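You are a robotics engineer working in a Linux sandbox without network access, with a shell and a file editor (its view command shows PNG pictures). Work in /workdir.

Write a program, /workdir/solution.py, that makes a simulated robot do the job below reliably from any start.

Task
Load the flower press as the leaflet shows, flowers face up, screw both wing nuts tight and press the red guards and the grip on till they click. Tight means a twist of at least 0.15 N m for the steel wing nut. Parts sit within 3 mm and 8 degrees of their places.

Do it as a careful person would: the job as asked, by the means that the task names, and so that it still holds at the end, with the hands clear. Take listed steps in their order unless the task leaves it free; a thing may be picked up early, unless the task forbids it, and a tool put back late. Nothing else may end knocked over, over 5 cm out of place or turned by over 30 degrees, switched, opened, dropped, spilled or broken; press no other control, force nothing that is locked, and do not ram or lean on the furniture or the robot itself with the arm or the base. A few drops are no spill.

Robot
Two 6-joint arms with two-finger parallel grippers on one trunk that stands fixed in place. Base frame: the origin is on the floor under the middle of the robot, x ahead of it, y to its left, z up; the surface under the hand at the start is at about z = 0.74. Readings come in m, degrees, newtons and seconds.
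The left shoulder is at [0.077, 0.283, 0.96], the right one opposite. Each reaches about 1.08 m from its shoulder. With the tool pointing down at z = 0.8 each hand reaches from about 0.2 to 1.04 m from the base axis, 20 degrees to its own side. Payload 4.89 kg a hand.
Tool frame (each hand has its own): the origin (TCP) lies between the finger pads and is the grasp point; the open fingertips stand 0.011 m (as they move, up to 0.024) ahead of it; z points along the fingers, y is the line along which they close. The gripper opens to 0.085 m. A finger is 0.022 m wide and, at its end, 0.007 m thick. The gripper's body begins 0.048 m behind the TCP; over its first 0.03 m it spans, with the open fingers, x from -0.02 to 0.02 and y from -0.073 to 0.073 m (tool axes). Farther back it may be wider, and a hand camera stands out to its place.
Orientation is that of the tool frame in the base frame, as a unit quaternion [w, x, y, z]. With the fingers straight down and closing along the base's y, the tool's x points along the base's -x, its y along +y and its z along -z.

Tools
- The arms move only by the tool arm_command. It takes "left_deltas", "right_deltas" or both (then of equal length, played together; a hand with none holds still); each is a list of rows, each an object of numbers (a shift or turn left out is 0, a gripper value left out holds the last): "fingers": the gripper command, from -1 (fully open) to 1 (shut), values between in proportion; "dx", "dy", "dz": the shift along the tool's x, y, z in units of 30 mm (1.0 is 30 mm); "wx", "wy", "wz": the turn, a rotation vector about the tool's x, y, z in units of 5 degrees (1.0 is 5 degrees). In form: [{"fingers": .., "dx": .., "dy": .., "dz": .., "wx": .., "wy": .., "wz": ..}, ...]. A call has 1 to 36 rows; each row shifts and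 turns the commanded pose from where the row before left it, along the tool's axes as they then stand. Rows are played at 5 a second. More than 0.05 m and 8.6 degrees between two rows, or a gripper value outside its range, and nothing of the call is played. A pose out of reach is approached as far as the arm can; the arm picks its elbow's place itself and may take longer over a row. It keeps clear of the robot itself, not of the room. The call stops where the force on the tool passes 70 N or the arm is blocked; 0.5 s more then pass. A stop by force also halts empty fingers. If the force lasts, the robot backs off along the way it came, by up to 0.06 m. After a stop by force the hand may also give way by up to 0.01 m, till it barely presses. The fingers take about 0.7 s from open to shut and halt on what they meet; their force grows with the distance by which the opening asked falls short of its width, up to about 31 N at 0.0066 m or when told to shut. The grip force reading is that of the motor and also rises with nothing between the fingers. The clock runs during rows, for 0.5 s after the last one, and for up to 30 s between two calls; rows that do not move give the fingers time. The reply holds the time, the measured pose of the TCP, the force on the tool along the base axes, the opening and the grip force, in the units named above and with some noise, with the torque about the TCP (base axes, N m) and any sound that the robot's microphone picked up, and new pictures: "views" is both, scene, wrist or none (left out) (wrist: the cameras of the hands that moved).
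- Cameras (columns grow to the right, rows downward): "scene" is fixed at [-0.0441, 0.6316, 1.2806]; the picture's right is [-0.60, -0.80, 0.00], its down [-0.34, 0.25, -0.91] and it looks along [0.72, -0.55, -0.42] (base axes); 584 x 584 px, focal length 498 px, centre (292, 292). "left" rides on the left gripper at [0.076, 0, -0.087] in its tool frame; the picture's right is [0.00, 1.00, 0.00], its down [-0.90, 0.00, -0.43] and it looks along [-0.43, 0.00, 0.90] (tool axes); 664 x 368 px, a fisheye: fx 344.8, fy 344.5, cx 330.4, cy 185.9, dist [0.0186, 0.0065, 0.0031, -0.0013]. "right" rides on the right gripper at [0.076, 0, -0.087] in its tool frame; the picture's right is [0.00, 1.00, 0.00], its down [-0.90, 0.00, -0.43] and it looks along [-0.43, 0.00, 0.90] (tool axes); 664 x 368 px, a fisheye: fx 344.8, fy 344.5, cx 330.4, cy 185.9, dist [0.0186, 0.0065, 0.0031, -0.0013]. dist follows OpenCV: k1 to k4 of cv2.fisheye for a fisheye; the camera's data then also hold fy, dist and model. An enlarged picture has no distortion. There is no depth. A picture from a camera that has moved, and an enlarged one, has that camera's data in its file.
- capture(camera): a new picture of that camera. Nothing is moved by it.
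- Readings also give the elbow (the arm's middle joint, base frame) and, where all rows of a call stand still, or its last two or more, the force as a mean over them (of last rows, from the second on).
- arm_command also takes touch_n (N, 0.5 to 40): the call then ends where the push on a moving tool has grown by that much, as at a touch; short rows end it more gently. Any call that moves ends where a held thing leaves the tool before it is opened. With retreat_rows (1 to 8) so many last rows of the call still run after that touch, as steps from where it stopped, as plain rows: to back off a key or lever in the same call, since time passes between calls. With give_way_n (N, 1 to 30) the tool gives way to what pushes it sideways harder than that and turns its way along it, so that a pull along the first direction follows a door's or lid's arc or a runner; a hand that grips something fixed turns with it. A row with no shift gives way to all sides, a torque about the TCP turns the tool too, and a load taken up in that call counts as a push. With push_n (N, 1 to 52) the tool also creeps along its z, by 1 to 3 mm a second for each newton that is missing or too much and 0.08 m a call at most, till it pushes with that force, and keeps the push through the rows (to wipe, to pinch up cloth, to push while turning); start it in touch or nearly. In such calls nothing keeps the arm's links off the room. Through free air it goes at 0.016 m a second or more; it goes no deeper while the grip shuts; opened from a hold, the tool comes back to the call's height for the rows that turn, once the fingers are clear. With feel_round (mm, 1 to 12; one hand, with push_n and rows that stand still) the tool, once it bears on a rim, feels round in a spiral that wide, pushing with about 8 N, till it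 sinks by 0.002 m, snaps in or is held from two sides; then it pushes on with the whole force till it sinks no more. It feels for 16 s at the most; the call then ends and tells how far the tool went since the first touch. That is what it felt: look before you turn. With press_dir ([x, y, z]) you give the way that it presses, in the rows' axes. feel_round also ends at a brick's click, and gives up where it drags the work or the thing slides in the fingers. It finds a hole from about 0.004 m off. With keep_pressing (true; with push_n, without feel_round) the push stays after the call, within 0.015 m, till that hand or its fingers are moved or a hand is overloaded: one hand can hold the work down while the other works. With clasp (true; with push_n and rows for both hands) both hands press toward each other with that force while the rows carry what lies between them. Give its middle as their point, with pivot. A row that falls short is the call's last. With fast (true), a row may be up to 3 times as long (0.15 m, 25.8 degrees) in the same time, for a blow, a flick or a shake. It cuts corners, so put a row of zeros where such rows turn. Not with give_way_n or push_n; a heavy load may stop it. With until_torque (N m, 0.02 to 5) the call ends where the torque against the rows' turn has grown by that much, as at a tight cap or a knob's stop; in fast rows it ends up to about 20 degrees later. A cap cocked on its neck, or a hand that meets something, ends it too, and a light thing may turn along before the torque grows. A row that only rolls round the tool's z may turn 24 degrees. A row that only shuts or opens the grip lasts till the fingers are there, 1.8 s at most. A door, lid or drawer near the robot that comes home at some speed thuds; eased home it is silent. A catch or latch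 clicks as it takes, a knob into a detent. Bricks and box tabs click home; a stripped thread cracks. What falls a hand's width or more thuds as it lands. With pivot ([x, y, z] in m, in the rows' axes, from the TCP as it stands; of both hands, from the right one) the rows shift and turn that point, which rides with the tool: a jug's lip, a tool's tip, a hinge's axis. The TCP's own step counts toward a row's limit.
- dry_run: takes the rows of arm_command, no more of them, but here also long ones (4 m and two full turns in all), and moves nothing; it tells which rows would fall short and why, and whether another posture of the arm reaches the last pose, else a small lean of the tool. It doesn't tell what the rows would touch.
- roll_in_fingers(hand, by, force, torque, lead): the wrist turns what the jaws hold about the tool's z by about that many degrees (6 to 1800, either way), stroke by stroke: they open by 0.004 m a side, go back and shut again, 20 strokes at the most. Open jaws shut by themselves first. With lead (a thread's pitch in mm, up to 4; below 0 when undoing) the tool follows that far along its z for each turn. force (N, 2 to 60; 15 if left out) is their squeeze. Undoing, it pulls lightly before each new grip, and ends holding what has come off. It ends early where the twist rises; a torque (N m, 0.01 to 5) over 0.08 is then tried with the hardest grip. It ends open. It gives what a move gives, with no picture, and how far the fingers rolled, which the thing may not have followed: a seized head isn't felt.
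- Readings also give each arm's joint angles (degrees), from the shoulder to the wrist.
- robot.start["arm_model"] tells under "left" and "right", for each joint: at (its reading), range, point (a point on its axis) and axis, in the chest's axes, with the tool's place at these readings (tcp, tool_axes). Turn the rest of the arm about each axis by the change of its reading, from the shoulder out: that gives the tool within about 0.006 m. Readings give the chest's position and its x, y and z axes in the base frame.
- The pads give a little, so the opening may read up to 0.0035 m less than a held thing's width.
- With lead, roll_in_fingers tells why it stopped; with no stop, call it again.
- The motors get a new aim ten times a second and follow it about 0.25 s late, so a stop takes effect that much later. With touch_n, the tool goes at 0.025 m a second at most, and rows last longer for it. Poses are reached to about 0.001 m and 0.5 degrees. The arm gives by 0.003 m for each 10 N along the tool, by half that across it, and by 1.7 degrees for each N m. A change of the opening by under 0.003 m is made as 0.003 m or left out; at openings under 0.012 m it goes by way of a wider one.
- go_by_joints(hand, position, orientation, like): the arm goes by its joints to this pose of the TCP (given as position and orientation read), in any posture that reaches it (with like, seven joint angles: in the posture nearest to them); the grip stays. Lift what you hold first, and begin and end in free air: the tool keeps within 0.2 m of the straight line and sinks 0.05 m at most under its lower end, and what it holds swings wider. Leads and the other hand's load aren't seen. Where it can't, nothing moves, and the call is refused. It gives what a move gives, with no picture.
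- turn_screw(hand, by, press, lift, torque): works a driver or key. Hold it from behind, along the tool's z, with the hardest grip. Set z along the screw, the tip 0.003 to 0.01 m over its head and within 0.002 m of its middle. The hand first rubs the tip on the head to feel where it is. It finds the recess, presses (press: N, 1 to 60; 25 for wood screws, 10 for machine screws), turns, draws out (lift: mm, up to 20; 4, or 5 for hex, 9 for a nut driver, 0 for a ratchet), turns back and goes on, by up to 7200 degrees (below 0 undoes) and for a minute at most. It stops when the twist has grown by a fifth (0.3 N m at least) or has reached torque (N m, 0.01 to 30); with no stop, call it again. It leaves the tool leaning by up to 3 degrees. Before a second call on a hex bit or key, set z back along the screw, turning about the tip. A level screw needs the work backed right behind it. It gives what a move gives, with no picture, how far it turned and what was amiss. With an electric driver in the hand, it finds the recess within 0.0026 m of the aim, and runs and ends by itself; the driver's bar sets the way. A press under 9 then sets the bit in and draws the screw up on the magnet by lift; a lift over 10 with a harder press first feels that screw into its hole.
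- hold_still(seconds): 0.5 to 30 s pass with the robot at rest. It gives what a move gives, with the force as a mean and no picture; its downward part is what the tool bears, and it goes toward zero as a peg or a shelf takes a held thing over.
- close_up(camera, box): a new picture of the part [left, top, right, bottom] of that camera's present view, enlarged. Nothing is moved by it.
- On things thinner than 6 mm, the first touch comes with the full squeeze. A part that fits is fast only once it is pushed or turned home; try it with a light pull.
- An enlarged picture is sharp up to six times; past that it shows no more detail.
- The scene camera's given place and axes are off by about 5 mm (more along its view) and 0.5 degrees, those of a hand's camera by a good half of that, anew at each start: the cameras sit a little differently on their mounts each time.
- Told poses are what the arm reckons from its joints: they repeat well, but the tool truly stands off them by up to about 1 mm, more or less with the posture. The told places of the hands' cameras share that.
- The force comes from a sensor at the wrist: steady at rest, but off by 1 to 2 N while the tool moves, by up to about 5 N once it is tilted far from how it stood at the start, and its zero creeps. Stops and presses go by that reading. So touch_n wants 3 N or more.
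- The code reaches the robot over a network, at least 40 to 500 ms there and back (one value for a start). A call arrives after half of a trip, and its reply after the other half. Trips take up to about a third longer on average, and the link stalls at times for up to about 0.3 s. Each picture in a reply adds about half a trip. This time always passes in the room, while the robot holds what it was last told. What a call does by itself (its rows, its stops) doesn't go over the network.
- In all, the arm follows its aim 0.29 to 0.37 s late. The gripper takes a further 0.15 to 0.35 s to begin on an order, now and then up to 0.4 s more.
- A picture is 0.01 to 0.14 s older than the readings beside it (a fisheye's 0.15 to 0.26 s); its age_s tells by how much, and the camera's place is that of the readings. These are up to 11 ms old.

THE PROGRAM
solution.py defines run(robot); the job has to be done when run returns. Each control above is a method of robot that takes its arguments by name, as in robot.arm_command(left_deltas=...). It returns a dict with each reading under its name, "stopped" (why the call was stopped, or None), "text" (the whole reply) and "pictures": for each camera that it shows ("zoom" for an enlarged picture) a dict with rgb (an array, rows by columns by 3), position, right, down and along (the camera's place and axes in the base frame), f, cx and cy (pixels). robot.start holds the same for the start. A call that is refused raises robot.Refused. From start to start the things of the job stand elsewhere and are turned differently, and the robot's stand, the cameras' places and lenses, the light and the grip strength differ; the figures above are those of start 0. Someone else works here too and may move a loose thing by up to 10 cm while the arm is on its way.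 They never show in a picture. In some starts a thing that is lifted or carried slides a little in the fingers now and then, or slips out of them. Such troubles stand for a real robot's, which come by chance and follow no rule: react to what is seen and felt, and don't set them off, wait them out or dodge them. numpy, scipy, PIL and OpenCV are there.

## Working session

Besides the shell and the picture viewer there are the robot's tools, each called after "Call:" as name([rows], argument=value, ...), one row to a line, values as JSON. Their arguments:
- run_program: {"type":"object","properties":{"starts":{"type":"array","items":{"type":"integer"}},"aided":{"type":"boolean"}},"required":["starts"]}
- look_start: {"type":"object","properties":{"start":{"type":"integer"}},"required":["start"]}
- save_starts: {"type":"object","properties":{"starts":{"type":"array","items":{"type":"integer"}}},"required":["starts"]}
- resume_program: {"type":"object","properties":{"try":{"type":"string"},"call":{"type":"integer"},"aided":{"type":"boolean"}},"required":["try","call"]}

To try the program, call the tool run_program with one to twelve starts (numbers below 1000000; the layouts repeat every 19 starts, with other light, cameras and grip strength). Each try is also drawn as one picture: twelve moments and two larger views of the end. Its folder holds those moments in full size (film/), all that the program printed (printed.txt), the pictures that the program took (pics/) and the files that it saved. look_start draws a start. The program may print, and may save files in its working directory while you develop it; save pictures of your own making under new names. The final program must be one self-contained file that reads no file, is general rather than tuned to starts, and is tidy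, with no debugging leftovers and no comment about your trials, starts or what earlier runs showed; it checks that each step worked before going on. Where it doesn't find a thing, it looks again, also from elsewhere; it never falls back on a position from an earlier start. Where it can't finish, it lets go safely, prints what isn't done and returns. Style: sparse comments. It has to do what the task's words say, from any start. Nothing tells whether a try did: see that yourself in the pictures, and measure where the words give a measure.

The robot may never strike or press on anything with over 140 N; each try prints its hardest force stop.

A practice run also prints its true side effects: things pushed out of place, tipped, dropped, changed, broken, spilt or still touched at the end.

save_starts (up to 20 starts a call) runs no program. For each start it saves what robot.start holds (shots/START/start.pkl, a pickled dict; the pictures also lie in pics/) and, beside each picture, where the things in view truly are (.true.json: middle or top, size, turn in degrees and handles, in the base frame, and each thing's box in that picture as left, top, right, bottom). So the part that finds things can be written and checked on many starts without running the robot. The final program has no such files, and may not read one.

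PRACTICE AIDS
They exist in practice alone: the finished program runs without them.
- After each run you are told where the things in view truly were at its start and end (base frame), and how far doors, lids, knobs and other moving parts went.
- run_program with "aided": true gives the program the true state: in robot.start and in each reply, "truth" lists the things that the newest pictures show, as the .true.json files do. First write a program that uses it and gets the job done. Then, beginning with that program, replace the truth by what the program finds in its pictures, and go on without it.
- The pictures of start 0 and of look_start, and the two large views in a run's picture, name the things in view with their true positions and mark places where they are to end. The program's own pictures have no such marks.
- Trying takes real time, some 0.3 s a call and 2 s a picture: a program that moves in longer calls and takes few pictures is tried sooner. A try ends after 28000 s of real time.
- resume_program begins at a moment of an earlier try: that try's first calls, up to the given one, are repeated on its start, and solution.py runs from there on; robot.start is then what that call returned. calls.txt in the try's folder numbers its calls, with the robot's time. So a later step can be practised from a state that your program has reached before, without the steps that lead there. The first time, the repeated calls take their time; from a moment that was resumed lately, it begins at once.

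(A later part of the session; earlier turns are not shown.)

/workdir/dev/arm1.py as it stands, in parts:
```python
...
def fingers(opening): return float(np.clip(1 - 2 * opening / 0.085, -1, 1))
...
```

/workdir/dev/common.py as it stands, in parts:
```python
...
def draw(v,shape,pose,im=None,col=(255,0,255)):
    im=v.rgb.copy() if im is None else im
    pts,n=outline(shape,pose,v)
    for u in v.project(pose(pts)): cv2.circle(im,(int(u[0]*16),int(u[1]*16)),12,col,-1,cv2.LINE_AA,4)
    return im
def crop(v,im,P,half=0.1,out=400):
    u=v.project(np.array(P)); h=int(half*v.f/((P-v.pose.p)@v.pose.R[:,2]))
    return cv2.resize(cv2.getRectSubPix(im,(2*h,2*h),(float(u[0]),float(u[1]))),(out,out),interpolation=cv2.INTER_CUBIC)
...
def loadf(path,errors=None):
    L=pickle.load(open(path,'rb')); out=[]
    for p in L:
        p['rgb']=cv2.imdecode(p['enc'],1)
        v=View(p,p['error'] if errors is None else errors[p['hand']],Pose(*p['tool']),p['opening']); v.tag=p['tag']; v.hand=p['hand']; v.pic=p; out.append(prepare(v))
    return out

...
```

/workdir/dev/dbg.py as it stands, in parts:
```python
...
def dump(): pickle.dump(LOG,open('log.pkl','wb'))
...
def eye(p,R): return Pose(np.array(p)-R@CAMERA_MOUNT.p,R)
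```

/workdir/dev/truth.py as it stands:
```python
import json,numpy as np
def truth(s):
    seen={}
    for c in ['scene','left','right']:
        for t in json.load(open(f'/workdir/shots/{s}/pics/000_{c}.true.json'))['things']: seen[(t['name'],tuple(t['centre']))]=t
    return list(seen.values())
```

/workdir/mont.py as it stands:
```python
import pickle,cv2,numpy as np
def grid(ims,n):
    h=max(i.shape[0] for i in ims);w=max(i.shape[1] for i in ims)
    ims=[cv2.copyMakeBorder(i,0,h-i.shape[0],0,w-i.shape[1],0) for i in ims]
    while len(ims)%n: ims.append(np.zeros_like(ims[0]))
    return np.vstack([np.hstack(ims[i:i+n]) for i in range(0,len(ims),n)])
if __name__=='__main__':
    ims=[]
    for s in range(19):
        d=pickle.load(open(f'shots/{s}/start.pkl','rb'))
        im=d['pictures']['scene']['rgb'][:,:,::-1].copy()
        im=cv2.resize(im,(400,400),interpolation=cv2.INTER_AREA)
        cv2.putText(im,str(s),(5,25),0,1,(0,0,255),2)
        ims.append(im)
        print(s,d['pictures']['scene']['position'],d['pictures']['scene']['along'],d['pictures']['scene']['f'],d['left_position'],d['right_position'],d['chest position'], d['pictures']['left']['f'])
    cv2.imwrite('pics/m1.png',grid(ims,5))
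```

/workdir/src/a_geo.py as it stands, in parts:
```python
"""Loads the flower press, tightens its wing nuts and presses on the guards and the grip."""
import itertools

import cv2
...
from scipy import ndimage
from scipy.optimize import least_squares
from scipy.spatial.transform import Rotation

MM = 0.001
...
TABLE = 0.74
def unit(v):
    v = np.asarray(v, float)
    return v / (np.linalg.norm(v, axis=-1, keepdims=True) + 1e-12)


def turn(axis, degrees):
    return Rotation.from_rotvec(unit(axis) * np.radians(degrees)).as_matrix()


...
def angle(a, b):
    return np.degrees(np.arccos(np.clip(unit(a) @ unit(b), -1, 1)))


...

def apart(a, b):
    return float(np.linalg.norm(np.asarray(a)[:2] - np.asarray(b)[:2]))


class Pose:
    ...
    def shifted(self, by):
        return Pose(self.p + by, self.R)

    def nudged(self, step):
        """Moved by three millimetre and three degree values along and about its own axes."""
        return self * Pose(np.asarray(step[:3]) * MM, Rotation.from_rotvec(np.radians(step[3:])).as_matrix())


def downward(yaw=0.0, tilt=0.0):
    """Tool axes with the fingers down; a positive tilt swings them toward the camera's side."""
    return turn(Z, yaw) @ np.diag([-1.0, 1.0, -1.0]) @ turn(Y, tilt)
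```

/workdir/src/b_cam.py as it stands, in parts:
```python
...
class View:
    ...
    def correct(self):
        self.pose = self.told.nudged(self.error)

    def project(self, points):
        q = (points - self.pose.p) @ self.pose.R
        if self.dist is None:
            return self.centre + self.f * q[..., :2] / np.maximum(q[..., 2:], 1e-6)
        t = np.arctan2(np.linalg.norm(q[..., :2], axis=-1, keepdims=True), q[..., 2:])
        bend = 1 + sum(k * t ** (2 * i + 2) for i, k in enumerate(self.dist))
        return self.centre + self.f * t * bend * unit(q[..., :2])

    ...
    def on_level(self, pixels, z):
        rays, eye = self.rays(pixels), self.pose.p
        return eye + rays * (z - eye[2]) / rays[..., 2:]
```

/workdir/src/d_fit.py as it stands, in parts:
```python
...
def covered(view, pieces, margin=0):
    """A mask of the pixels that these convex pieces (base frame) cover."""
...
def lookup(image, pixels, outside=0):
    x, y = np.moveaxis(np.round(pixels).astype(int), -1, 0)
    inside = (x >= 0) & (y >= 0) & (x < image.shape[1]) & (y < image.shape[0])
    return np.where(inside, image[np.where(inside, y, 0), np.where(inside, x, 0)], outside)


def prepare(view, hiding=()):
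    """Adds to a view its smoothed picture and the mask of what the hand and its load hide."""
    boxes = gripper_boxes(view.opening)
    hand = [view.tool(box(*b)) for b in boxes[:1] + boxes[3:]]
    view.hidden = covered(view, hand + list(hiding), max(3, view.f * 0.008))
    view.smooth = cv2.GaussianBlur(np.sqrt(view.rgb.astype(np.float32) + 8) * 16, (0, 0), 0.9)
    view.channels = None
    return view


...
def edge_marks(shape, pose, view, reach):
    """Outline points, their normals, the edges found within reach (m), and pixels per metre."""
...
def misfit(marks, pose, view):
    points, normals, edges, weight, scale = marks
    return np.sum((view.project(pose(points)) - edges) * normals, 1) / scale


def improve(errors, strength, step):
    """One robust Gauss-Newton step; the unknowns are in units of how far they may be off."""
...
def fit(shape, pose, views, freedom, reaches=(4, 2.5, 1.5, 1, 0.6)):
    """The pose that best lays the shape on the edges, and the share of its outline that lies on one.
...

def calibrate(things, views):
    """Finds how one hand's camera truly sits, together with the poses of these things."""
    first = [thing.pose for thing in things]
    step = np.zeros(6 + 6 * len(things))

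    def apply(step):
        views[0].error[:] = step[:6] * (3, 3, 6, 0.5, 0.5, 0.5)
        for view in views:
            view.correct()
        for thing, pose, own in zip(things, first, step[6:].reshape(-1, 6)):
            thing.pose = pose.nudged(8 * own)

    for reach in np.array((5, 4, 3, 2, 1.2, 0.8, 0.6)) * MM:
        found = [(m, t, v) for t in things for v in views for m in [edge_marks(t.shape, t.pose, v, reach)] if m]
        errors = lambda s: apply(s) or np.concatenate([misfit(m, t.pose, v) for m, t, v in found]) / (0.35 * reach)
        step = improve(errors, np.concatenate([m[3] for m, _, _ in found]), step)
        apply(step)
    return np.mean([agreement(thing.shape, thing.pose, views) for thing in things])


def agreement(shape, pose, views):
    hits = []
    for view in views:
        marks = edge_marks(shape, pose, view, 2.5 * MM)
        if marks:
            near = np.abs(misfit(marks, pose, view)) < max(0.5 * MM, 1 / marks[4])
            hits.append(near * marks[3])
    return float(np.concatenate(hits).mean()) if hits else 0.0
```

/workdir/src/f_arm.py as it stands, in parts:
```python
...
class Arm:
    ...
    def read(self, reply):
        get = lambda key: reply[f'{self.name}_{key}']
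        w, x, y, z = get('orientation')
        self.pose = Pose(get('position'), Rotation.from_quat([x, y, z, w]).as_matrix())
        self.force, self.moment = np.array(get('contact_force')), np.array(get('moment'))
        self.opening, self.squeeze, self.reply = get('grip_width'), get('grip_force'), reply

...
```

```bash
cd /workdir && cat > src/c_shapes.py <<'E'


# ---------------------------------------------------------------- the parts (sizes in mm, z = 0 at each part's foot)

def ring(radius, z, x=0.0, n=28):
    t = np.linspace(0, 2 * np.pi, n, endpoint=False)
    return np.stack([x + radius * np.cos(t), radius * np.sin(t), np.full(n, float(z))], 1) * MM


def lathe(*profile, x=0.0):
    return np.vstack([ring(radius, z, x) for radius, z in profile])


def box(xs, ys, zs):
    return np.array(list(itertools.product(xs, ys, zs)), float) * MM


def slab(length, width, height, corner):
    rounded = lathe((corner, 0), (corner, height))[::2]
    return np.vstack([rounded + offset for offset in box((corner - length / 2, length / 2 - corner),
                                                         (corner - width / 2, width / 2 - corner), (0,))])


def wing(side):
    outline = ((6.8, 2.4), (11.8, 4.3), (18.6, 12), (17.8, 17.7), (13.3, 17.7), (6.6, 9))
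    return np.array([(side * x, y, z) for x, z in outline for y in (-1.8, 1.8)]) * MM


def skin(piece):
    """Points on a convex piece's surface, about 5 mm apart."""
    spans = [np.linspace(low, high, int((high - low) / MM / 5) + 2) for low, high in zip(piece.min(0), piece.max(0))]
    points, faces = box(*spans) / MM, ConvexHull(piece).equations
    outside = (points @ faces[:, :3].T + faces[:, 3]).max(1)
    return np.vstack([points[(outside < 0.3 * MM) & (outside > -2.5 * MM)], piece[::max(1, len(piece) // 25)]])


class Shape:
    """Convex pieces whose joint outline is seen, rims on its faces, screens that hide them, and further shapes."""

    def __init__(self, pieces, rims=(), screens=(), extras=()):
        self.pieces, self.rims, self.screens, self.extras = list(pieces), list(rims), list(screens), list(extras)
        self.points = np.vstack(self.pieces)
        self.size = np.ptp(self.points, axis=0)
        self.middle = (self.points.min(0) + self.points.max(0)) / 2

    @cached_property
    def cloud(self):
        return np.vstack([skin(piece) for piece in self.pieces + self.screens])

    def behind(self, screens):
        return Shape(self.pieces, self.rims, self.screens + list(screens), self.extras)


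STUD_X, STUD_TOP, BASE_TOP, SHEET, STACK_TOP = 61, 100, 16, 3.96, 63.6


def stud(foot, x=0.0):
    return Shape([lathe((2.85, foot), (2.85, STUD_TOP - 1.2), (1.8, STUD_TOP), x=x)], [ring(1.8, STUD_TOP, x)])


def press_shape(level=BASE_TOP, fittings=()):
    """The press, loaded up to this level and with these convex pieces on top."""
    studs = [stud(level, x) for x in (-STUD_X, STUD_X)]
    load = [slab(157, 48.5, level, 2)] if level > BASE_TOP else []
    board = np.vstack([slab(170, 56, BASE_TOP - 1.5, 2), slab(167.5, 53.5, BASE_TOP, 2)])
    return Shape([board], screens=load + [s.points for s in studs] + list(fittings), extras=[s.behind(fittings) for s in studs])


SHAPES = {
    'base': press_shape(),
    'sheet': Shape([slab(150, 45, 4, 2)], [ring(3.75, 4, x) for x in (-STUD_X, STUD_X)]),
    'top': Shape([slab(156, 48, 12, 3)], [ring(3.75, 12, x) for x in (-STUD_X, 0, STUD_X)]),
    'washer': Shape([lathe((11.6, 0), (12, 0.4), (12, 4.6), (11.6, 5))], [ring(4.4, 0), ring(4.4, 5)]),
    'nut': Shape([lathe((7.2, 0), (7.2, 9)), wing(-1), wing(1)], [ring(3.1, 0), ring(3.1, 9)]),
    'guard': Shape([lathe((7, 0), (7, 13), (4, 16))], [ring(4, 16), ring(3, 0)]),
    'grip': Shape([lathe((3, 0), (3.9, 1), (3.9, 10)), lathe((8, 10), (8, 18.2)),
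                   lathe((8, 18.2), (14, 22.2), (14, 30), (9.3, 35))], [ring(9.3, 35)]),
}
BOARDS = ('sheet', 'top', 'base')


class Thing:
    def __init__(self, kind, pose, name=None, quality=0.0):
        self.kind, self.pose, self.name, self.quality = kind, pose, name or kind, quality
        self.shape = SHAPES[kind]

    @property
    def middle(self):
        return self.pose(self.shape.middle)

    def at(self, pose):
        other = copy.copy(self)
        other.pose = pose
        return other

    def pieces(self):
        return [self.pose(piece) for piece in self.shape.pieces + self.shape.screens]

    def cloud(self):
        return self.pose(self.shape.cloud)


def finger_reach(opening):
    """How far the fingertips stand ahead of the TCP."""
    return 0.011 + 0.0572 * (np.sqrt(1 - ((opening / 2 - 0.0052) / 0.0572) ** 2) - 0.758)


def gripper_boxes(opening):
    """The hand as boxes (x range, y range, z range in mm of the tool frame): body, wrist, camera, then the fingers."""
    half, tip = opening / 2 / MM, finger_reach(opening) / MM
    boxes = [((-20, 20), (-45, 45), (-78, -48)), ((-40, 40), (-45, 45), (-300, -78)), ((40, 98), (-18, 18), (-112, -70))]
    for s in (-1, 1):
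        boxes += [((-11, 11), sorted((s * half, s * (half + 7.5))), (tip - 38, tip)),
                  ((-9, 9), sorted((s * half, s * (half + 14))), (tip - 38, tip - 7)),
                  ((-14, 14), sorted((s * half, s * (half + 31))), (-75, tip - 36))]
    return np.array(boxes, float)
E
python3 - <<'E'
p='/workdir/src/a_geo.py'; s=open(p).read()
s=s.replace("import itertools\n","import copy\nimport itertools\nfrom collections import namedtuple\nfrom functools import cached_property\n").replace("from scipy.optimize import least_squares\n","from scipy.spatial import ConvexHull\n")
s=s.replace('''def apart(a, b):''','''def without(v, axis):
    """The direction of v without its part along this axis."""
    return unit(v - axis * (v @ axis))


def apart(a, b):''')
s=s.replace('''def downward(''','''def axes(y, z):
    return np.stack([np.cross(y, z), y, z], 1)


def downward(''')
open(p,'w').write(s)
p='/workdir/src/d_fit.py'; s=open(p).read()
s=s.replace("for b in boxes[:1] + boxes[3:]]","for b in np.delete(boxes, (1, 2), 0)]")
a=s.index("def calibrate("); b=s.index("def agreement(")
s=s[:a]+s[b:]
open(p,'w').write(s)
E
cat > src/e_find.py <<'E'


# ---------------------------------------------------------------- finding things

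BINS = 12


def gradients(image):
    """Edge strength (0 to 1, soft shadows left out) and the direction across the edge."""
    gx, gy = (cv2.Sobel(image, cv2.CV_32F, dx, 1 - dx, scale=1 / 8) for dx in (1, 0))
    product = lambda a, b: cv2.transform(a * b, np.full((1, 3), 3.0)) - 8 / 9 * (a @ np.ones(3, 'f')) * (b @ np.ones(3, 'f'))
    along, across = product(gx, gx) - product(gy, gy), 2 * product(gx, gy)
    strength = np.hypot(along, across) ** 0.5
    strength = np.maximum(strength - 0.7 * cv2.GaussianBlur(strength, (0, 0), 2.5), 0)
    return strength ** 2 / (strength ** 2 + 4), np.arctan2(across, along) / 2


def facing(direction, radians):
    """Near 1 where the direction is within some 15 degrees of this one."""
    square = np.cos(direction - np.float32(radians)) ** 2
    fourth = square * square
    return fourth * fourth * fourth


def edge_channels(view):
    """Maps of about 1 mm a pixel that tell how near an edge of each direction is, and their scale."""
    if view.channels is None:
        scale = min(1, (view.pose.p[2] - TABLE) / MM / view.f)
        strength, direction = gradients(cv2.resize(view.smooth, None, fx=scale, fy=scale, interpolation=cv2.INTER_AREA))
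        maps = [cv2.dilate(strength * facing(direction, k * np.pi / BINS), np.ones((3, 3))) for k in range(BINS)]
        view.channels = cv2.GaussianBlur(np.stack(maps, -1), (0, 0), 1.0), scale
    return view.channels


def sees(view, points):
    return ~lookup(view.hidden, view.project(points), True)


def showing(views, points, most=4):
    shares = [(sees(view, points).mean() / (1 + np.linalg.norm(view.pose.p - points.mean(0))), view) for view in views]
    return [view for share, view in sorted(shares, key=lambda s: -s[0])[:most] if share > 0.3]


def from_above(view, image, grid):
    return cv2.remap(image, view.project(grid).astype(np.float32), None, cv2.INTER_LINEAR)


def level_grid(centre, reach, z, step):
    steps = np.arange(-reach, reach + step / 2, step)
    return np.stack(np.broadcast_arrays(centre[0] + steps[None], centre[1] + steps[:, None], z), -1)


def in_work_area(points):
    return (points[..., 0] > 0.4) & (points[..., 0] < 1.1) & (np.abs(points[..., 1]) < 0.68)


def peaks(score, size, floor, most):
    rows, columns = np.nonzero((score == cv2.dilate(score, np.ones((size, size)))) & (score > floor))
    return sorted(zip(rows, columns), key=lambda at: -score[at])[:most]


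def oblongs(view, size, z):
    """Scores and poses of the outlines of about this length and width that the view shows on this level."""
    step, middle = 1.5 * MM, view.on_level(np.array(view.hidden.shape[::-1]) / 2, z)
    grid = level_grid(middle, min(0.27, 0.8 * np.linalg.norm(middle - view.pose.p)), z, step)
    seen = cv2.erode(sees(view, grid).astype(np.float32), np.ones((5, 5)))
    strength, direction = gradients(from_above(view, cv2.GaussianBlur(view.smooth, (0, 0), view.f / 800), grid))
    n = len(grid)
    best, best_yaw = np.zeros((n, n), np.float32), np.zeros((n, n))
    for yaw in range(0, 180, 3):
        rotation = cv2.getRotationMatrix2D(((n - 1) / 2, (n - 1) / 2), yaw, 1)
        score = 1
        for axis, order, slack, power in ((0, 1, 3, 1 / 3), (1, -1, 7, 1 / 6)):
            response = strength * facing(direction, np.radians(yaw + 90 - 90 * axis)) * seen + 0.12 * (1 - seen)
            response = cv2.dilate(cv2.warpAffine(response, rotation, (n, n)), np.ones((3, 1)[::order]))
            response = cv2.blur(response, (int(0.85 * size[axis] / step) | 1, 1)[::order])
            response = 0.8 * cv2.dilate(response, np.ones((slack, 1)[::order])) + 0.2 * response + 1e-3
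            half = round(size[1 - axis] / 2 / step)
            score = score * cv2.pow(np.roll(response, half, axis) * np.roll(response, -half, axis), power)
        score = cv2.warpAffine(score, rotation, (n, n), flags=cv2.INTER_LINEAR | cv2.WARP_INVERSE_MAP)
        best_yaw[score > best] = yaw
        best = np.maximum(best, score)
    return [(best[at], Pose(grid[at], turn(Z, best_yaw[at]))) for at in peaks(best * seen * in_work_area(grid), 17, 0.4, 10)]


def lumps(views, grid, known):
    """Places of the grid where edges of all directions gather, outside the known things."""
    total, count = np.zeros(grid.shape[:2], np.float32), 0.3
    for view in views:
        channels, scale = edge_channels(view)
        blocked = view.hidden | covered(view, [piece for thing in known for piece in thing.pieces()], 4 / scale)
        clear = cv2.resize(np.float32(~blocked), channels.shape[1::-1])[..., None]
        pooled = cv2.GaussianBlur(channels * clear, (0, 0), 7)
        roundness = cv2.resize(np.exp(np.log(pooled + 1e-3).mean(2)), view.hidden.shape[::-1])
        seen = sees(view, grid)
        total, count = total + from_above(view, roundness, grid) * seen, count + seen
    score = cv2.GaussianBlur(np.float32(total / count), (0, 0), 1.5) * in_work_area(grid)
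    return [grid[at] for at in peaks(score, 11, 0.09, 200)]


def search(shape, pose, views, spread, rounds=3, count=500):
    """The pose within the spread (mm and degrees along and about the part's axes) whose outline meets most edges."""
    random, spread, score = np.random.default_rng(0), np.array(spread, float), 0.0
    for _ in range(rounds):
        middle = pose * Pose(shape.middle)
        steps = random.uniform(-1, 1, (count, 6)) * spread * (np.arange(count) > 0)[:, None]
        turns = middle.R @ Rotation.from_rotvec(np.radians(steps[:, 3:])).as_matrix()
        places = middle(steps[:, :3] * MM)
        total, weight = np.zeros(count), 15.0
        for view in views:
            points, normals = outline(shape, pose, view, 50)
            channels, scale = edge_channels(view)
            pixels = view.project((points - shape.middle) @ turns.transpose(0, 2, 1) + places[:, None]) * scale + scale / 2
            x, y = np.moveaxis(np.clip(pixels, 0, np.array(channels.shape[1::-1]) - 1).astype(int), -1, 0)
            bins = np.round(np.arctan2(normals[:, 1], normals[:, 0]) / np.pi * BINS).astype(int) % BINS
            total += channels[y, x, bins].sum(1)
            weight += len(points)
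        k = total.argmax()
        pose, score, spread = Pose(places[k], turns[k]) * Pose(-shape.middle), total[k] / weight, spread / 2
    return pose, score


def best_of(shape, guesses, views, finalists=3):
    """The best pose near any of these (pose, spread) guesses, and its quality from 0 to 1."""
    rough = [search(shape, pose, views, spread, 1, 400) + (np.array(spread),) for pose, spread in guesses]
    results = []
    for pose, _, spread in sorted(rough, key=lambda r: -r[1])[:finalists]:
        pose, score = search(shape, pose, views, spread * 0.6, 2, 400)
        pose, share = fit(shape, pose, views, np.minimum(spread, (2, 2, 2, 8, 8, 8)), (2, 1.2, 0.8, 0.6))
        results.append((pose, (score + share) / 2))
    return max(results, key=lambda r: r[1])


def calibrate(things, views):
    """Finds how one hand's camera truly sits, together with the poses of these things."""
    first, step = [thing.pose for thing in things], np.zeros(6 + 6 * len(things))
    pairs = [(thing, view) for thing in things for view in views if sees(view, thing.pose(thing.shape.points)).mean() > 0.4]

    def apply(step):
        views[0].error[:] = step[:6] * (3, 3, 6, 0.5, 0.5, 0.5)
        for view in views:
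            view.correct()
        for thing, pose, own in zip(things, first, step[6:].reshape(-1, 6)):
            thing.pose = pose.nudged(8 * own)

    alone = [search(thing.shape, thing.pose, [view], (12, 12, 8, 3, 2, 2))[0] for thing, view in pairs]
    for turn_, reach in enumerate(np.array((8, 4, 2.5, 1.5, 1, 0.6)) * MM):
        found = [(edge_marks(t.shape, own, v, 2 * MM) if turn_ < 2 else edge_marks(t.shape, t.pose, v, reach), t, v)
                 for (t, v), own in zip(pairs, alone)]
        found = [entry for entry in found if entry[0]]
        errors = lambda s: apply(s) or np.concatenate([misfit(m, t.pose, v) for m, t, v in found]) / (0.35 * reach)
        step = improve(errors, np.concatenate([m[3] for m, _, _ in found]), step)
        apply(step)
    return np.percentile([agreement(thing.shape, thing.pose, [view]) for thing, view in pairs], 25)


def tint(rgb):
    """Log red over green, log blue over green, and log green."""
    logs = np.log(rgb.astype(np.float32) + 8)
    return np.stack([logs[..., 0] - logs[..., 1], logs[..., 2] - logs[..., 1], logs[..., 1]], -1)


def wood(view):
    tints = tint(view.rgb[::6, ::6][~view.hidden[::6, ::6]])
    likely = tints[(np.abs(tints[:, 0] - 0.15) < 0.13) & (np.abs(tints[:, 1] + 0.32) < 0.17) & (tints[:, 2] > 4.6)]
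    return np.median(np.vstack([likely] + [(0.12, -0.28, 5.2)] * 200), 0)


FLOWERS = {'pink': (-0.21, -0.69, -0.55), 'yellow': (-0.14, -0.25, -1.39),
           'blue': (-1.35, -1.01, -0.48), 'purple': (-0.85, -1.2, -0.58)}


def flower_on(sheet, views):
    """The colour of the flower on a sheet's upper face and the end that it points to, or None."""
    points = box(range(-46, 47), range(-16, 17), (4,))
    along, marks = [], []
    for view in views:
        seen = points[sees(view, sheet.pose(points))]
        if len(seen) > len(points) / 3:
            logs = np.log(from_above(view, view.rgb, sheet.pose(seen)[None])[0].astype(float) + 8)
            along.append(seen[:, 0])
            marks.append(logs - np.median(logs[logs.sum(1) >= np.median(logs.sum(1))], 0))
    if not marks:
        return None
    along, marks = np.concatenate(along), np.vstack(marks)
    leaves = (marks[:, 1] - np.maximum(marks[:, 0], marks[:, 2]) > 0.12) & (marks[:, 1] < -0.15)
    petals = (marks.min(1) < -0.4) & ~leaves & (np.ptp(marks, axis=1) > 0.25)
    if min(leaves.mean(), petals.mean()) < 0.015:
        return None
    colour = np.median(marks[petals], 0)
    return min(FLOWERS, key=lambda name: angle(colour, FLOWERS[name])), np.sign(along[petals].mean() - along[leaves].mean())


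def identify(thing, views):
    """Whether the thing has the colours of its kind. A sheet gets its name, and its x toward the flower."""
    tints = []
    for view in views:
        inside = covered(view, [thing.pose(piece) for piece in thing.shape.pieces]) & ~view.hidden
        inside = cv2.erode(inside.view(np.uint8), np.ones((3, 3))) > 0
        if inside.sum() > 20:
            tints.append(np.median(tint(view.rgb[inside][::3]), 0) - wood(view))
    if not tints:
        return False
    (red, blue, light), bluest, yellowest = np.median(tints, 0), np.max(tints, 0)[1], np.min(tints, 0)[1]
    green, dark = red < -0.3 and blue < 0.22, red > 0.15 and light < -0.55 and blue > -0.3
    if thing.kind == 'sheet' and not green:
        name, end = flower_on(thing, views) or ('divider' if red > 0.04 and yellowest < -0.12 else 'blank', 1)
        thing.name, thing.pose = name, thing.pose * Pose(R=turn(Z, 180 * (end < 0)))
    return {'sheet': not (green or dark), 'base': dark, 'top': green, 'guard': red > 0.55,
            'nut': red < 0.04 and bluest > 0.1, 'washer': -0.15 < red < 0.55 and yellowest < -0.6,
            'grip': abs(red) < 0.17 and -0.4 < blue < 0.05}[thing.kind]


def lying(yaw):
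    return turn(Z, yaw) @ turn(X, 90)


YAWS = range(0, 360, 30)
RESTS = {
    'washer': [(np.eye(3), (8, 8, 6, 40, 40, 0))] + [(lying(yaw), (8, 6, 8, 15, 15, 0)) for yaw in YAWS[:6]],
    'nut': [(lying(yaw), (8, 4, 8, 10, 15, 15)) for yaw in YAWS] + [(turn(Z, yaw), (8, 8, 4, 5, 5, 15)) for yaw in YAWS[:6]],
    'guard': [(R, (7, 7, 4, 5, 5, 0)) for R in (np.eye(3), turn(X, 180))] + [(lying(yaw), (7, 4, 7, 5, 15, 0)) for yaw in YAWS],
    'grip': [(lying(yaw), (10, 4, 13, 15, 15, 0)) for yaw in YAWS] + [(R, (10, 10, 6, 5, 5, 0)) for R in (np.eye(3), turn(X, 180))],
}
SURE = {'sheet': 0.6, 'top': 0.6, 'base': 0.5, 'washer': 0.5, 'nut': 0.52, 'guard': 0.45, 'grip': 0.47}


def examine(thing, views):
    """Takes the thing's pose anew from views of about its place. Tells whether it is there."""
    shape = thing.shape
    if thing.kind in BOARDS:
        guesses = [(thing.pose, (8, 8, 3, 1, 1, 4) if thing.kind == 'base' else (8, 5, 8, roll, roll / 2, 3)) for roll in (4, 24)]
    else:
        guesses = [(thing.pose, (3, 3, 3, 8, 8, 8 * (thing.kind == 'nut')))]
        guesses += [(Pose(thing.middle, R) * Pose(-shape.middle), spread) for R, spread in RESTS[thing.kind]]
    thing.pose, thing.quality = best_of(shape, guesses, views, 5 if thing.kind == 'grip' else 3)
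    if thing.kind == 'washer' and thing.pose.R[2, 2] < 0:
        thing.pose = thing.pose * Pose(2 * shape.middle, turn(X, 180))
    return thing.quality > SURE[thing.kind] and identify(thing, views)


def distinct(things):
    kept = []
    for thing in sorted(things, key=lambda thing: -thing.quality):
        if not any(np.linalg.norm(other.middle - thing.middle) < min(0.02, thing.shape.size[0]) for other in kept):
            kept.append(thing)
    return kept


def find_boards(kinds, views, levels):
    """The boards of these kinds that the views show with their upper faces about on these levels."""
    sizes = {kind: tuple(SHAPES['base' if kind == 'base' else 'sheet'].size) for kind in kinds}
    outlines = {size: [o for view in views for z in levels for o in oblongs(view, size, z)] for size in set(sizes.values())}
    things = []
    for kind in kinds:
        drop = Z * (SHAPES[kind].size[2] if kind != 'top' else 0.005)
        for thing in distinct(Thing(kind, pose.shifted(-drop), quality=score) for score, pose in outlines[sizes[kind]]):
            seeing = showing(views, thing.pose(thing.shape.points))
            if identify(thing, seeing[:1]) and examine(thing, seeing):
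                things.append(thing)
    return distinct(things)


def find_small(kinds, views, spots):
    things = []
    for spot, kind in itertools.product(spots, kinds):
        thing = Thing(kind, Pose(spot + Z * 0.005 * (kind == 'grip') - SHAPES[kind].middle))
        seeing = showing(views, spot + box((-15, 15), (-15, 15), (0,)), 3)
        if seeing and examine(thing, seeing):
            things.append(thing)
    return distinct(things)


class Ground:
    """A map of the table: where it is bare, where rails and other low things lie, and what stands behind the work."""
    STEP = 3 * MM

    def __init__(self):
        self.level = TABLE
        self.grid = level_grid((0.75, 0), 0.7, TABLE + 0.004, self.STEP)
        self.rough = np.zeros(self.grid.shape[:2], bool)
        self.inside = self.rough.copy()
        self.walls = np.zeros((0, 3))

    def cells(self, points):
        return (np.asarray(points)[..., :2] - self.grid[0, 0, :2]) / self.STEP

    def fill(self, points):
        mask = np.zeros(self.rough.shape, np.uint8)
        return cv2.fillConvexPoly(mask, cv2.convexHull(np.round(self.cells(points)).astype(np.int32)), 1) > 0

    def update(self, views, things):
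        edges, foreign, count = (np.zeros(self.rough.shape) for _ in range(3))
        for view in views:
            blocked = view.hidden | covered(view, [piece for thing in things for piece in thing.pieces()], view.f / 60)
            seen = ~lookup(blocked, view.project(self.grid), True)
            edges += seen * from_above(view, cv2.dilate(gradients(view.smooth)[0], np.ones((5, 5))), self.grid)
            foreign += seen * (np.abs(tint(from_above(view, view.rgb, self.grid)) - wood(view))[..., :2].max(2) > 0.13)
            count += seen
        for thing in things:
            if thing.kind in BOARDS and thing.middle[2] > self.level + thing.shape.middle[2] + 0.003:
                self.rough |= self.fill(thing.cloud())
        self.rough = np.where(count > 0, ndimage.binary_opening(edges > 0.4 * count, np.ones((2, 2))), self.rough)
        self.inside |= self.fill(np.vstack([thing.cloud() for thing in things]))
        behind = self.grid[..., 0] > np.median([thing.middle[0] for thing in things]) + 0.1
        tall = ndimage.binary_closing((foreign > 0.7 * count) & behind, np.ones((3, 3)))
        tall = ndimage.binary_opening(np.pad(tall, 9, 'edge'), np.ones((11, 11)))[9:-9, 9:-9]
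        height = 3 * ndimage.distance_transform_edt(tall) * self.STEP
        self.walls = (self.grid + Z * height[..., None])[::2, ::2][(tall & (height < 0.25))[::2, ::2]]

    def clutter(self):
        return self.grid[self.rough] + Z * 0.004

    def bare(self, points):
        return lookup(self.inside & ~self.rough, self.cells(points), False)
E
cat > dev/t10.py <<'E'
exec(open('/workdir/dev/common.py').read())
import multiprocessing as mp
cv2.setNumThreads(1); np.set_printoptions(precision=2,suppress=True,linewidth=200)
def job(s):
    err={'left':np.zeros(6),'right':np.zeros(6)}
    A=loadf(f'/workdir/data/{s}.pkl',err); V=[v for v in A if v.tag=='survey']; T=truth(s); t0=time.time(); qs=[]
    for h in err:
        C=[v for v in A if v.hand==h]; c=C[-1].on_level(np.array([332,260]),.75)
        sheets=[t for t in find_boards(['sheet'],[C[1],C[2],C[4]],[.754]) if t.name!='blank']
        qs.append(calibrate(sorted(sheets,key=lambda t:apart(t.middle,c))[:3],C))
    t2=time.time()
    boards=find_boards(BOARDS,V,[.754]); t3=time.time()
    front=np.median([k.middle[0] for k in boards])-.23
    spots=[p for p in lumps(V,level_grid([.75,0],.68,.749,.002),boards) if front<p[0]<front+.4][:40]
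    small=find_small(list(RESTS),V,spots); t4=time.time(); out=[]
    for th in boards+small:
        t=min(T,key=lambda t:apart(t['centre'],th.middle)); ok=apart(t['centre'],th.middle)<.012
        v=showing(V,th.middle[None]+box((-15,15),(-15,15),(0,)))[0]
        out.append(dict(s=s,kind=th.kind,name=th.name,q=th.quality,e=0,lab=t['name'] if ok else '',d=(th.middle-t['centre'])*1000,tilt=(angle(th.pose.R[:,2],Z),t['tilt']),mid=th.middle,R=th.pose.R,p=th.pose.p,im=crop(v,draw(v,th.shape,th.pose),th.middle,.03 if th in small else .09,62)))
    print(s,np.round(qs,2),len(spots),np.diff([t0,t2,t3,t4]).round(),end='; ',flush=True)
    return out,err
if __name__=='__main__':
    O=mp.Pool(2).map(job,range(19),1); pickle.dump(O,open('/workdir/data/all.pkl','wb'))
E
export OMP_NUM_THREADS=1 OPENBLAS_NUM_THREADS=1; time python3 dev/t10.py && python3 dev/t11.py
```

```text
1 [0.7  0.74] 17 [ 6. 10. 10.]; 0 [0.71 0.79] 27 [ 6. 11. 15.]; 2 [0.83 0.92] 28 [ 5. 10. 14.]; 3 [0.72 0.77] 30 [ 5. 10. 14.]; 4 [0.73 0.62] 33 [ 5.  9. 17.]; 5 [0.69 0.64] 40 [ 4. 10. 22.]; 6 [0.68 0.88] 40 [ 5. 10. 19.]; 7 [0.57 0.91] 28 [ 5. 10. 14.]; 8 [0.76 0.87] 23 [ 5. 10. 12.]; 9 [0.71 0.89] 24 [ 4. 10. 12.]; 10 [0.81 0.87] 30 [ 5. 10. 15.]; 11 [0.66 0.89] 30 [ 5. 11. 14.]; 12 [0.68 0.89] 29 [ 5. 11. 15.]; 13 [0.68 0.75] 28 [ 5. 12. 14.]; 15 [0.67 0.87] 23 [4. 9. 9.]; 14 [0.65 0.75] 33 [ 5. 10. 14.]; 16 [0.74 0.34] 33 [ 5. 12. 16.]; 17 [0.71 0.87] 28 [ 5. 11. 15.]; 18 [0.73 0.75] 23 [ 5. 11. 11.]; 0 missing {} extra {} dL [-0.8 -0.9 -0.2] dR [-0.6 -1.1  0.2] back []
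1 missing {} extra {'divider': 1} dL [-0.  -0.2 -0.3] dR [ 0.4 -0.8  1.3] back []
2 missing {} extra {'yellow': 1, 'pink': 1} dL [ 1.5 -0.7  0.4] dR [ 1.3 -0.8  1. ] back []
3 missing {} extra {'blank': 1} dL [ 0.6 -0.6  0.2] dR [ 1.  -1.1  0.6] back []
4 missing {} extra {'blue': 1, 'purple': 1, 'divider': 1} dL [0.5 0.2 0.4] dR [ 1.  -0.  -0.1] back []
5 missing {'washer': 1} extra {'pink': 1} dL [0.1 0.3 1.7] dR [ 1.3  0.4 -0.4] back []
6 missing {} extra {'grip': 2} dL [ 0.2 -0.7  0. ] dR [ 0.1 -1.5  0.4] back []
7 missing {} extra {'grip': 1} dL [-1.2  0.1 -1.3] dR [-0.   0.3  0.3] back []
8 missing {} extra {'purple': 1} dL [-0.7 -0.9 -1. ] dR [-1.  -0.9  1.1] back []
9 missing {} extra {'divider': 2, 'blank': 3} dL [ 0.  -0.9  0. ] dR [ 0.1 -1.5  0.3] back []
10 missing {} extra {'pink': 1} dL [ 0.5 -0.5  0.1] dR [ 0.6 -1.5 -0.1] back []
11 missing {} extra {} dL [-0.4 -0.1  1.2] dR [-0.2  1.   0.7] back []
12 missing {'washer': 1} extra {'blank': 1} dL [-0.9 -0.6 -0.2] dR [-1.1 -1.2  0. ] back []
13 missing {} extra {'base': 1} dL [ 0.7 -0.4 -0.3] dR [ 0.7 -1.3  1.7] back []
14 missing {} extra {} dL [-0.5 -0.9 -1. ] dR [ 0.1 -0.1  1.1] back []
15 missing {} extra {} dL [-0.4 -0.2 -0.4] dR [-0.1 -1.7  0.4] back []
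16 missing {'guard': 1, 'grip': 1} extra {'blank': 1} dL [ 0.1  0.7 -0.4] dR [2.4 1.9 3.1] back []
17 missing {'grip': 1} extra {} dL [-0.3  0.9 -0.9] dR [-0.6  1.7  0.5] back []
18 missing {} extra {'blank': 2} dL [-0.6  1.  -0.8] dR [-0.4  0.9  0.7] back []
divider 95 q [0.65 0.73 0.79] e [0. 0. 0.] |d| [1.38 2.31 5.04] tilt [0.93 3.8  8.95] Counter({'divider': 95})
pink 19 q [0.86 0.87 0.88] e [0. 0. 0.] |d| [1.68 2.44 4.76] tilt [0.51 1.78 2.6 ] Counter({'blotter': 19})
yellow 19 q [0.76 0.81 0.87] e [0. 0. 0.] |d| [1.59 2.21 4.44] tilt [0.57 1.19 4.28] Counter({'blotter': 19})
blue 19 q [0.83 0.85 0.88] e [0. 0. 0.] |d| [1.47 2.12 4.2 ] tilt [0.41 1.33 1.43] Counter({'blotter': 19})
purple 19 q [0.85 0.88 0.91] e [0. 0. 0.] |d| [1.89 2.83 4.22] tilt [0.66 2.18 4.16] Counter({'blotter': 19})
top 19 q [0.77 0.8  0.85] e [0. 0. 0.] |d| [1.92 2.9  2.98] tilt [0.85 1.88 2.84] Counter({'ess top': 19})
base 19 q [0.58 0.73 0.79] e [0. 0. 0.] |d| [42.28 43.98 44.16] tilt [0.23 0.57 0.94] Counter({'ss base': 19})
washer 36 q [0.69 0.72 0.79] e [0. 0. 0.] |d| [1.28 2.28 5.8 ] tilt [ 5.73 18.   34.88] Counter({' washer': 36})
nut 38 q [0.63 0.66 0.71] e [0. 0. 0.] |d| [1.7  2.86 5.02] tilt [ 1.59  5.5  13.24] Counter({'ing nut': 38})
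guard 18 q [0.64 0.65 0.73] e [0. 0. 0.] |d| [1.62 2.76 4.1 ] tilt [  1.65   3.8  177.09] Counter({'d guard': 18})
59
real	4m58.687s
user	9m22.452s
sys	0m3.055s
```

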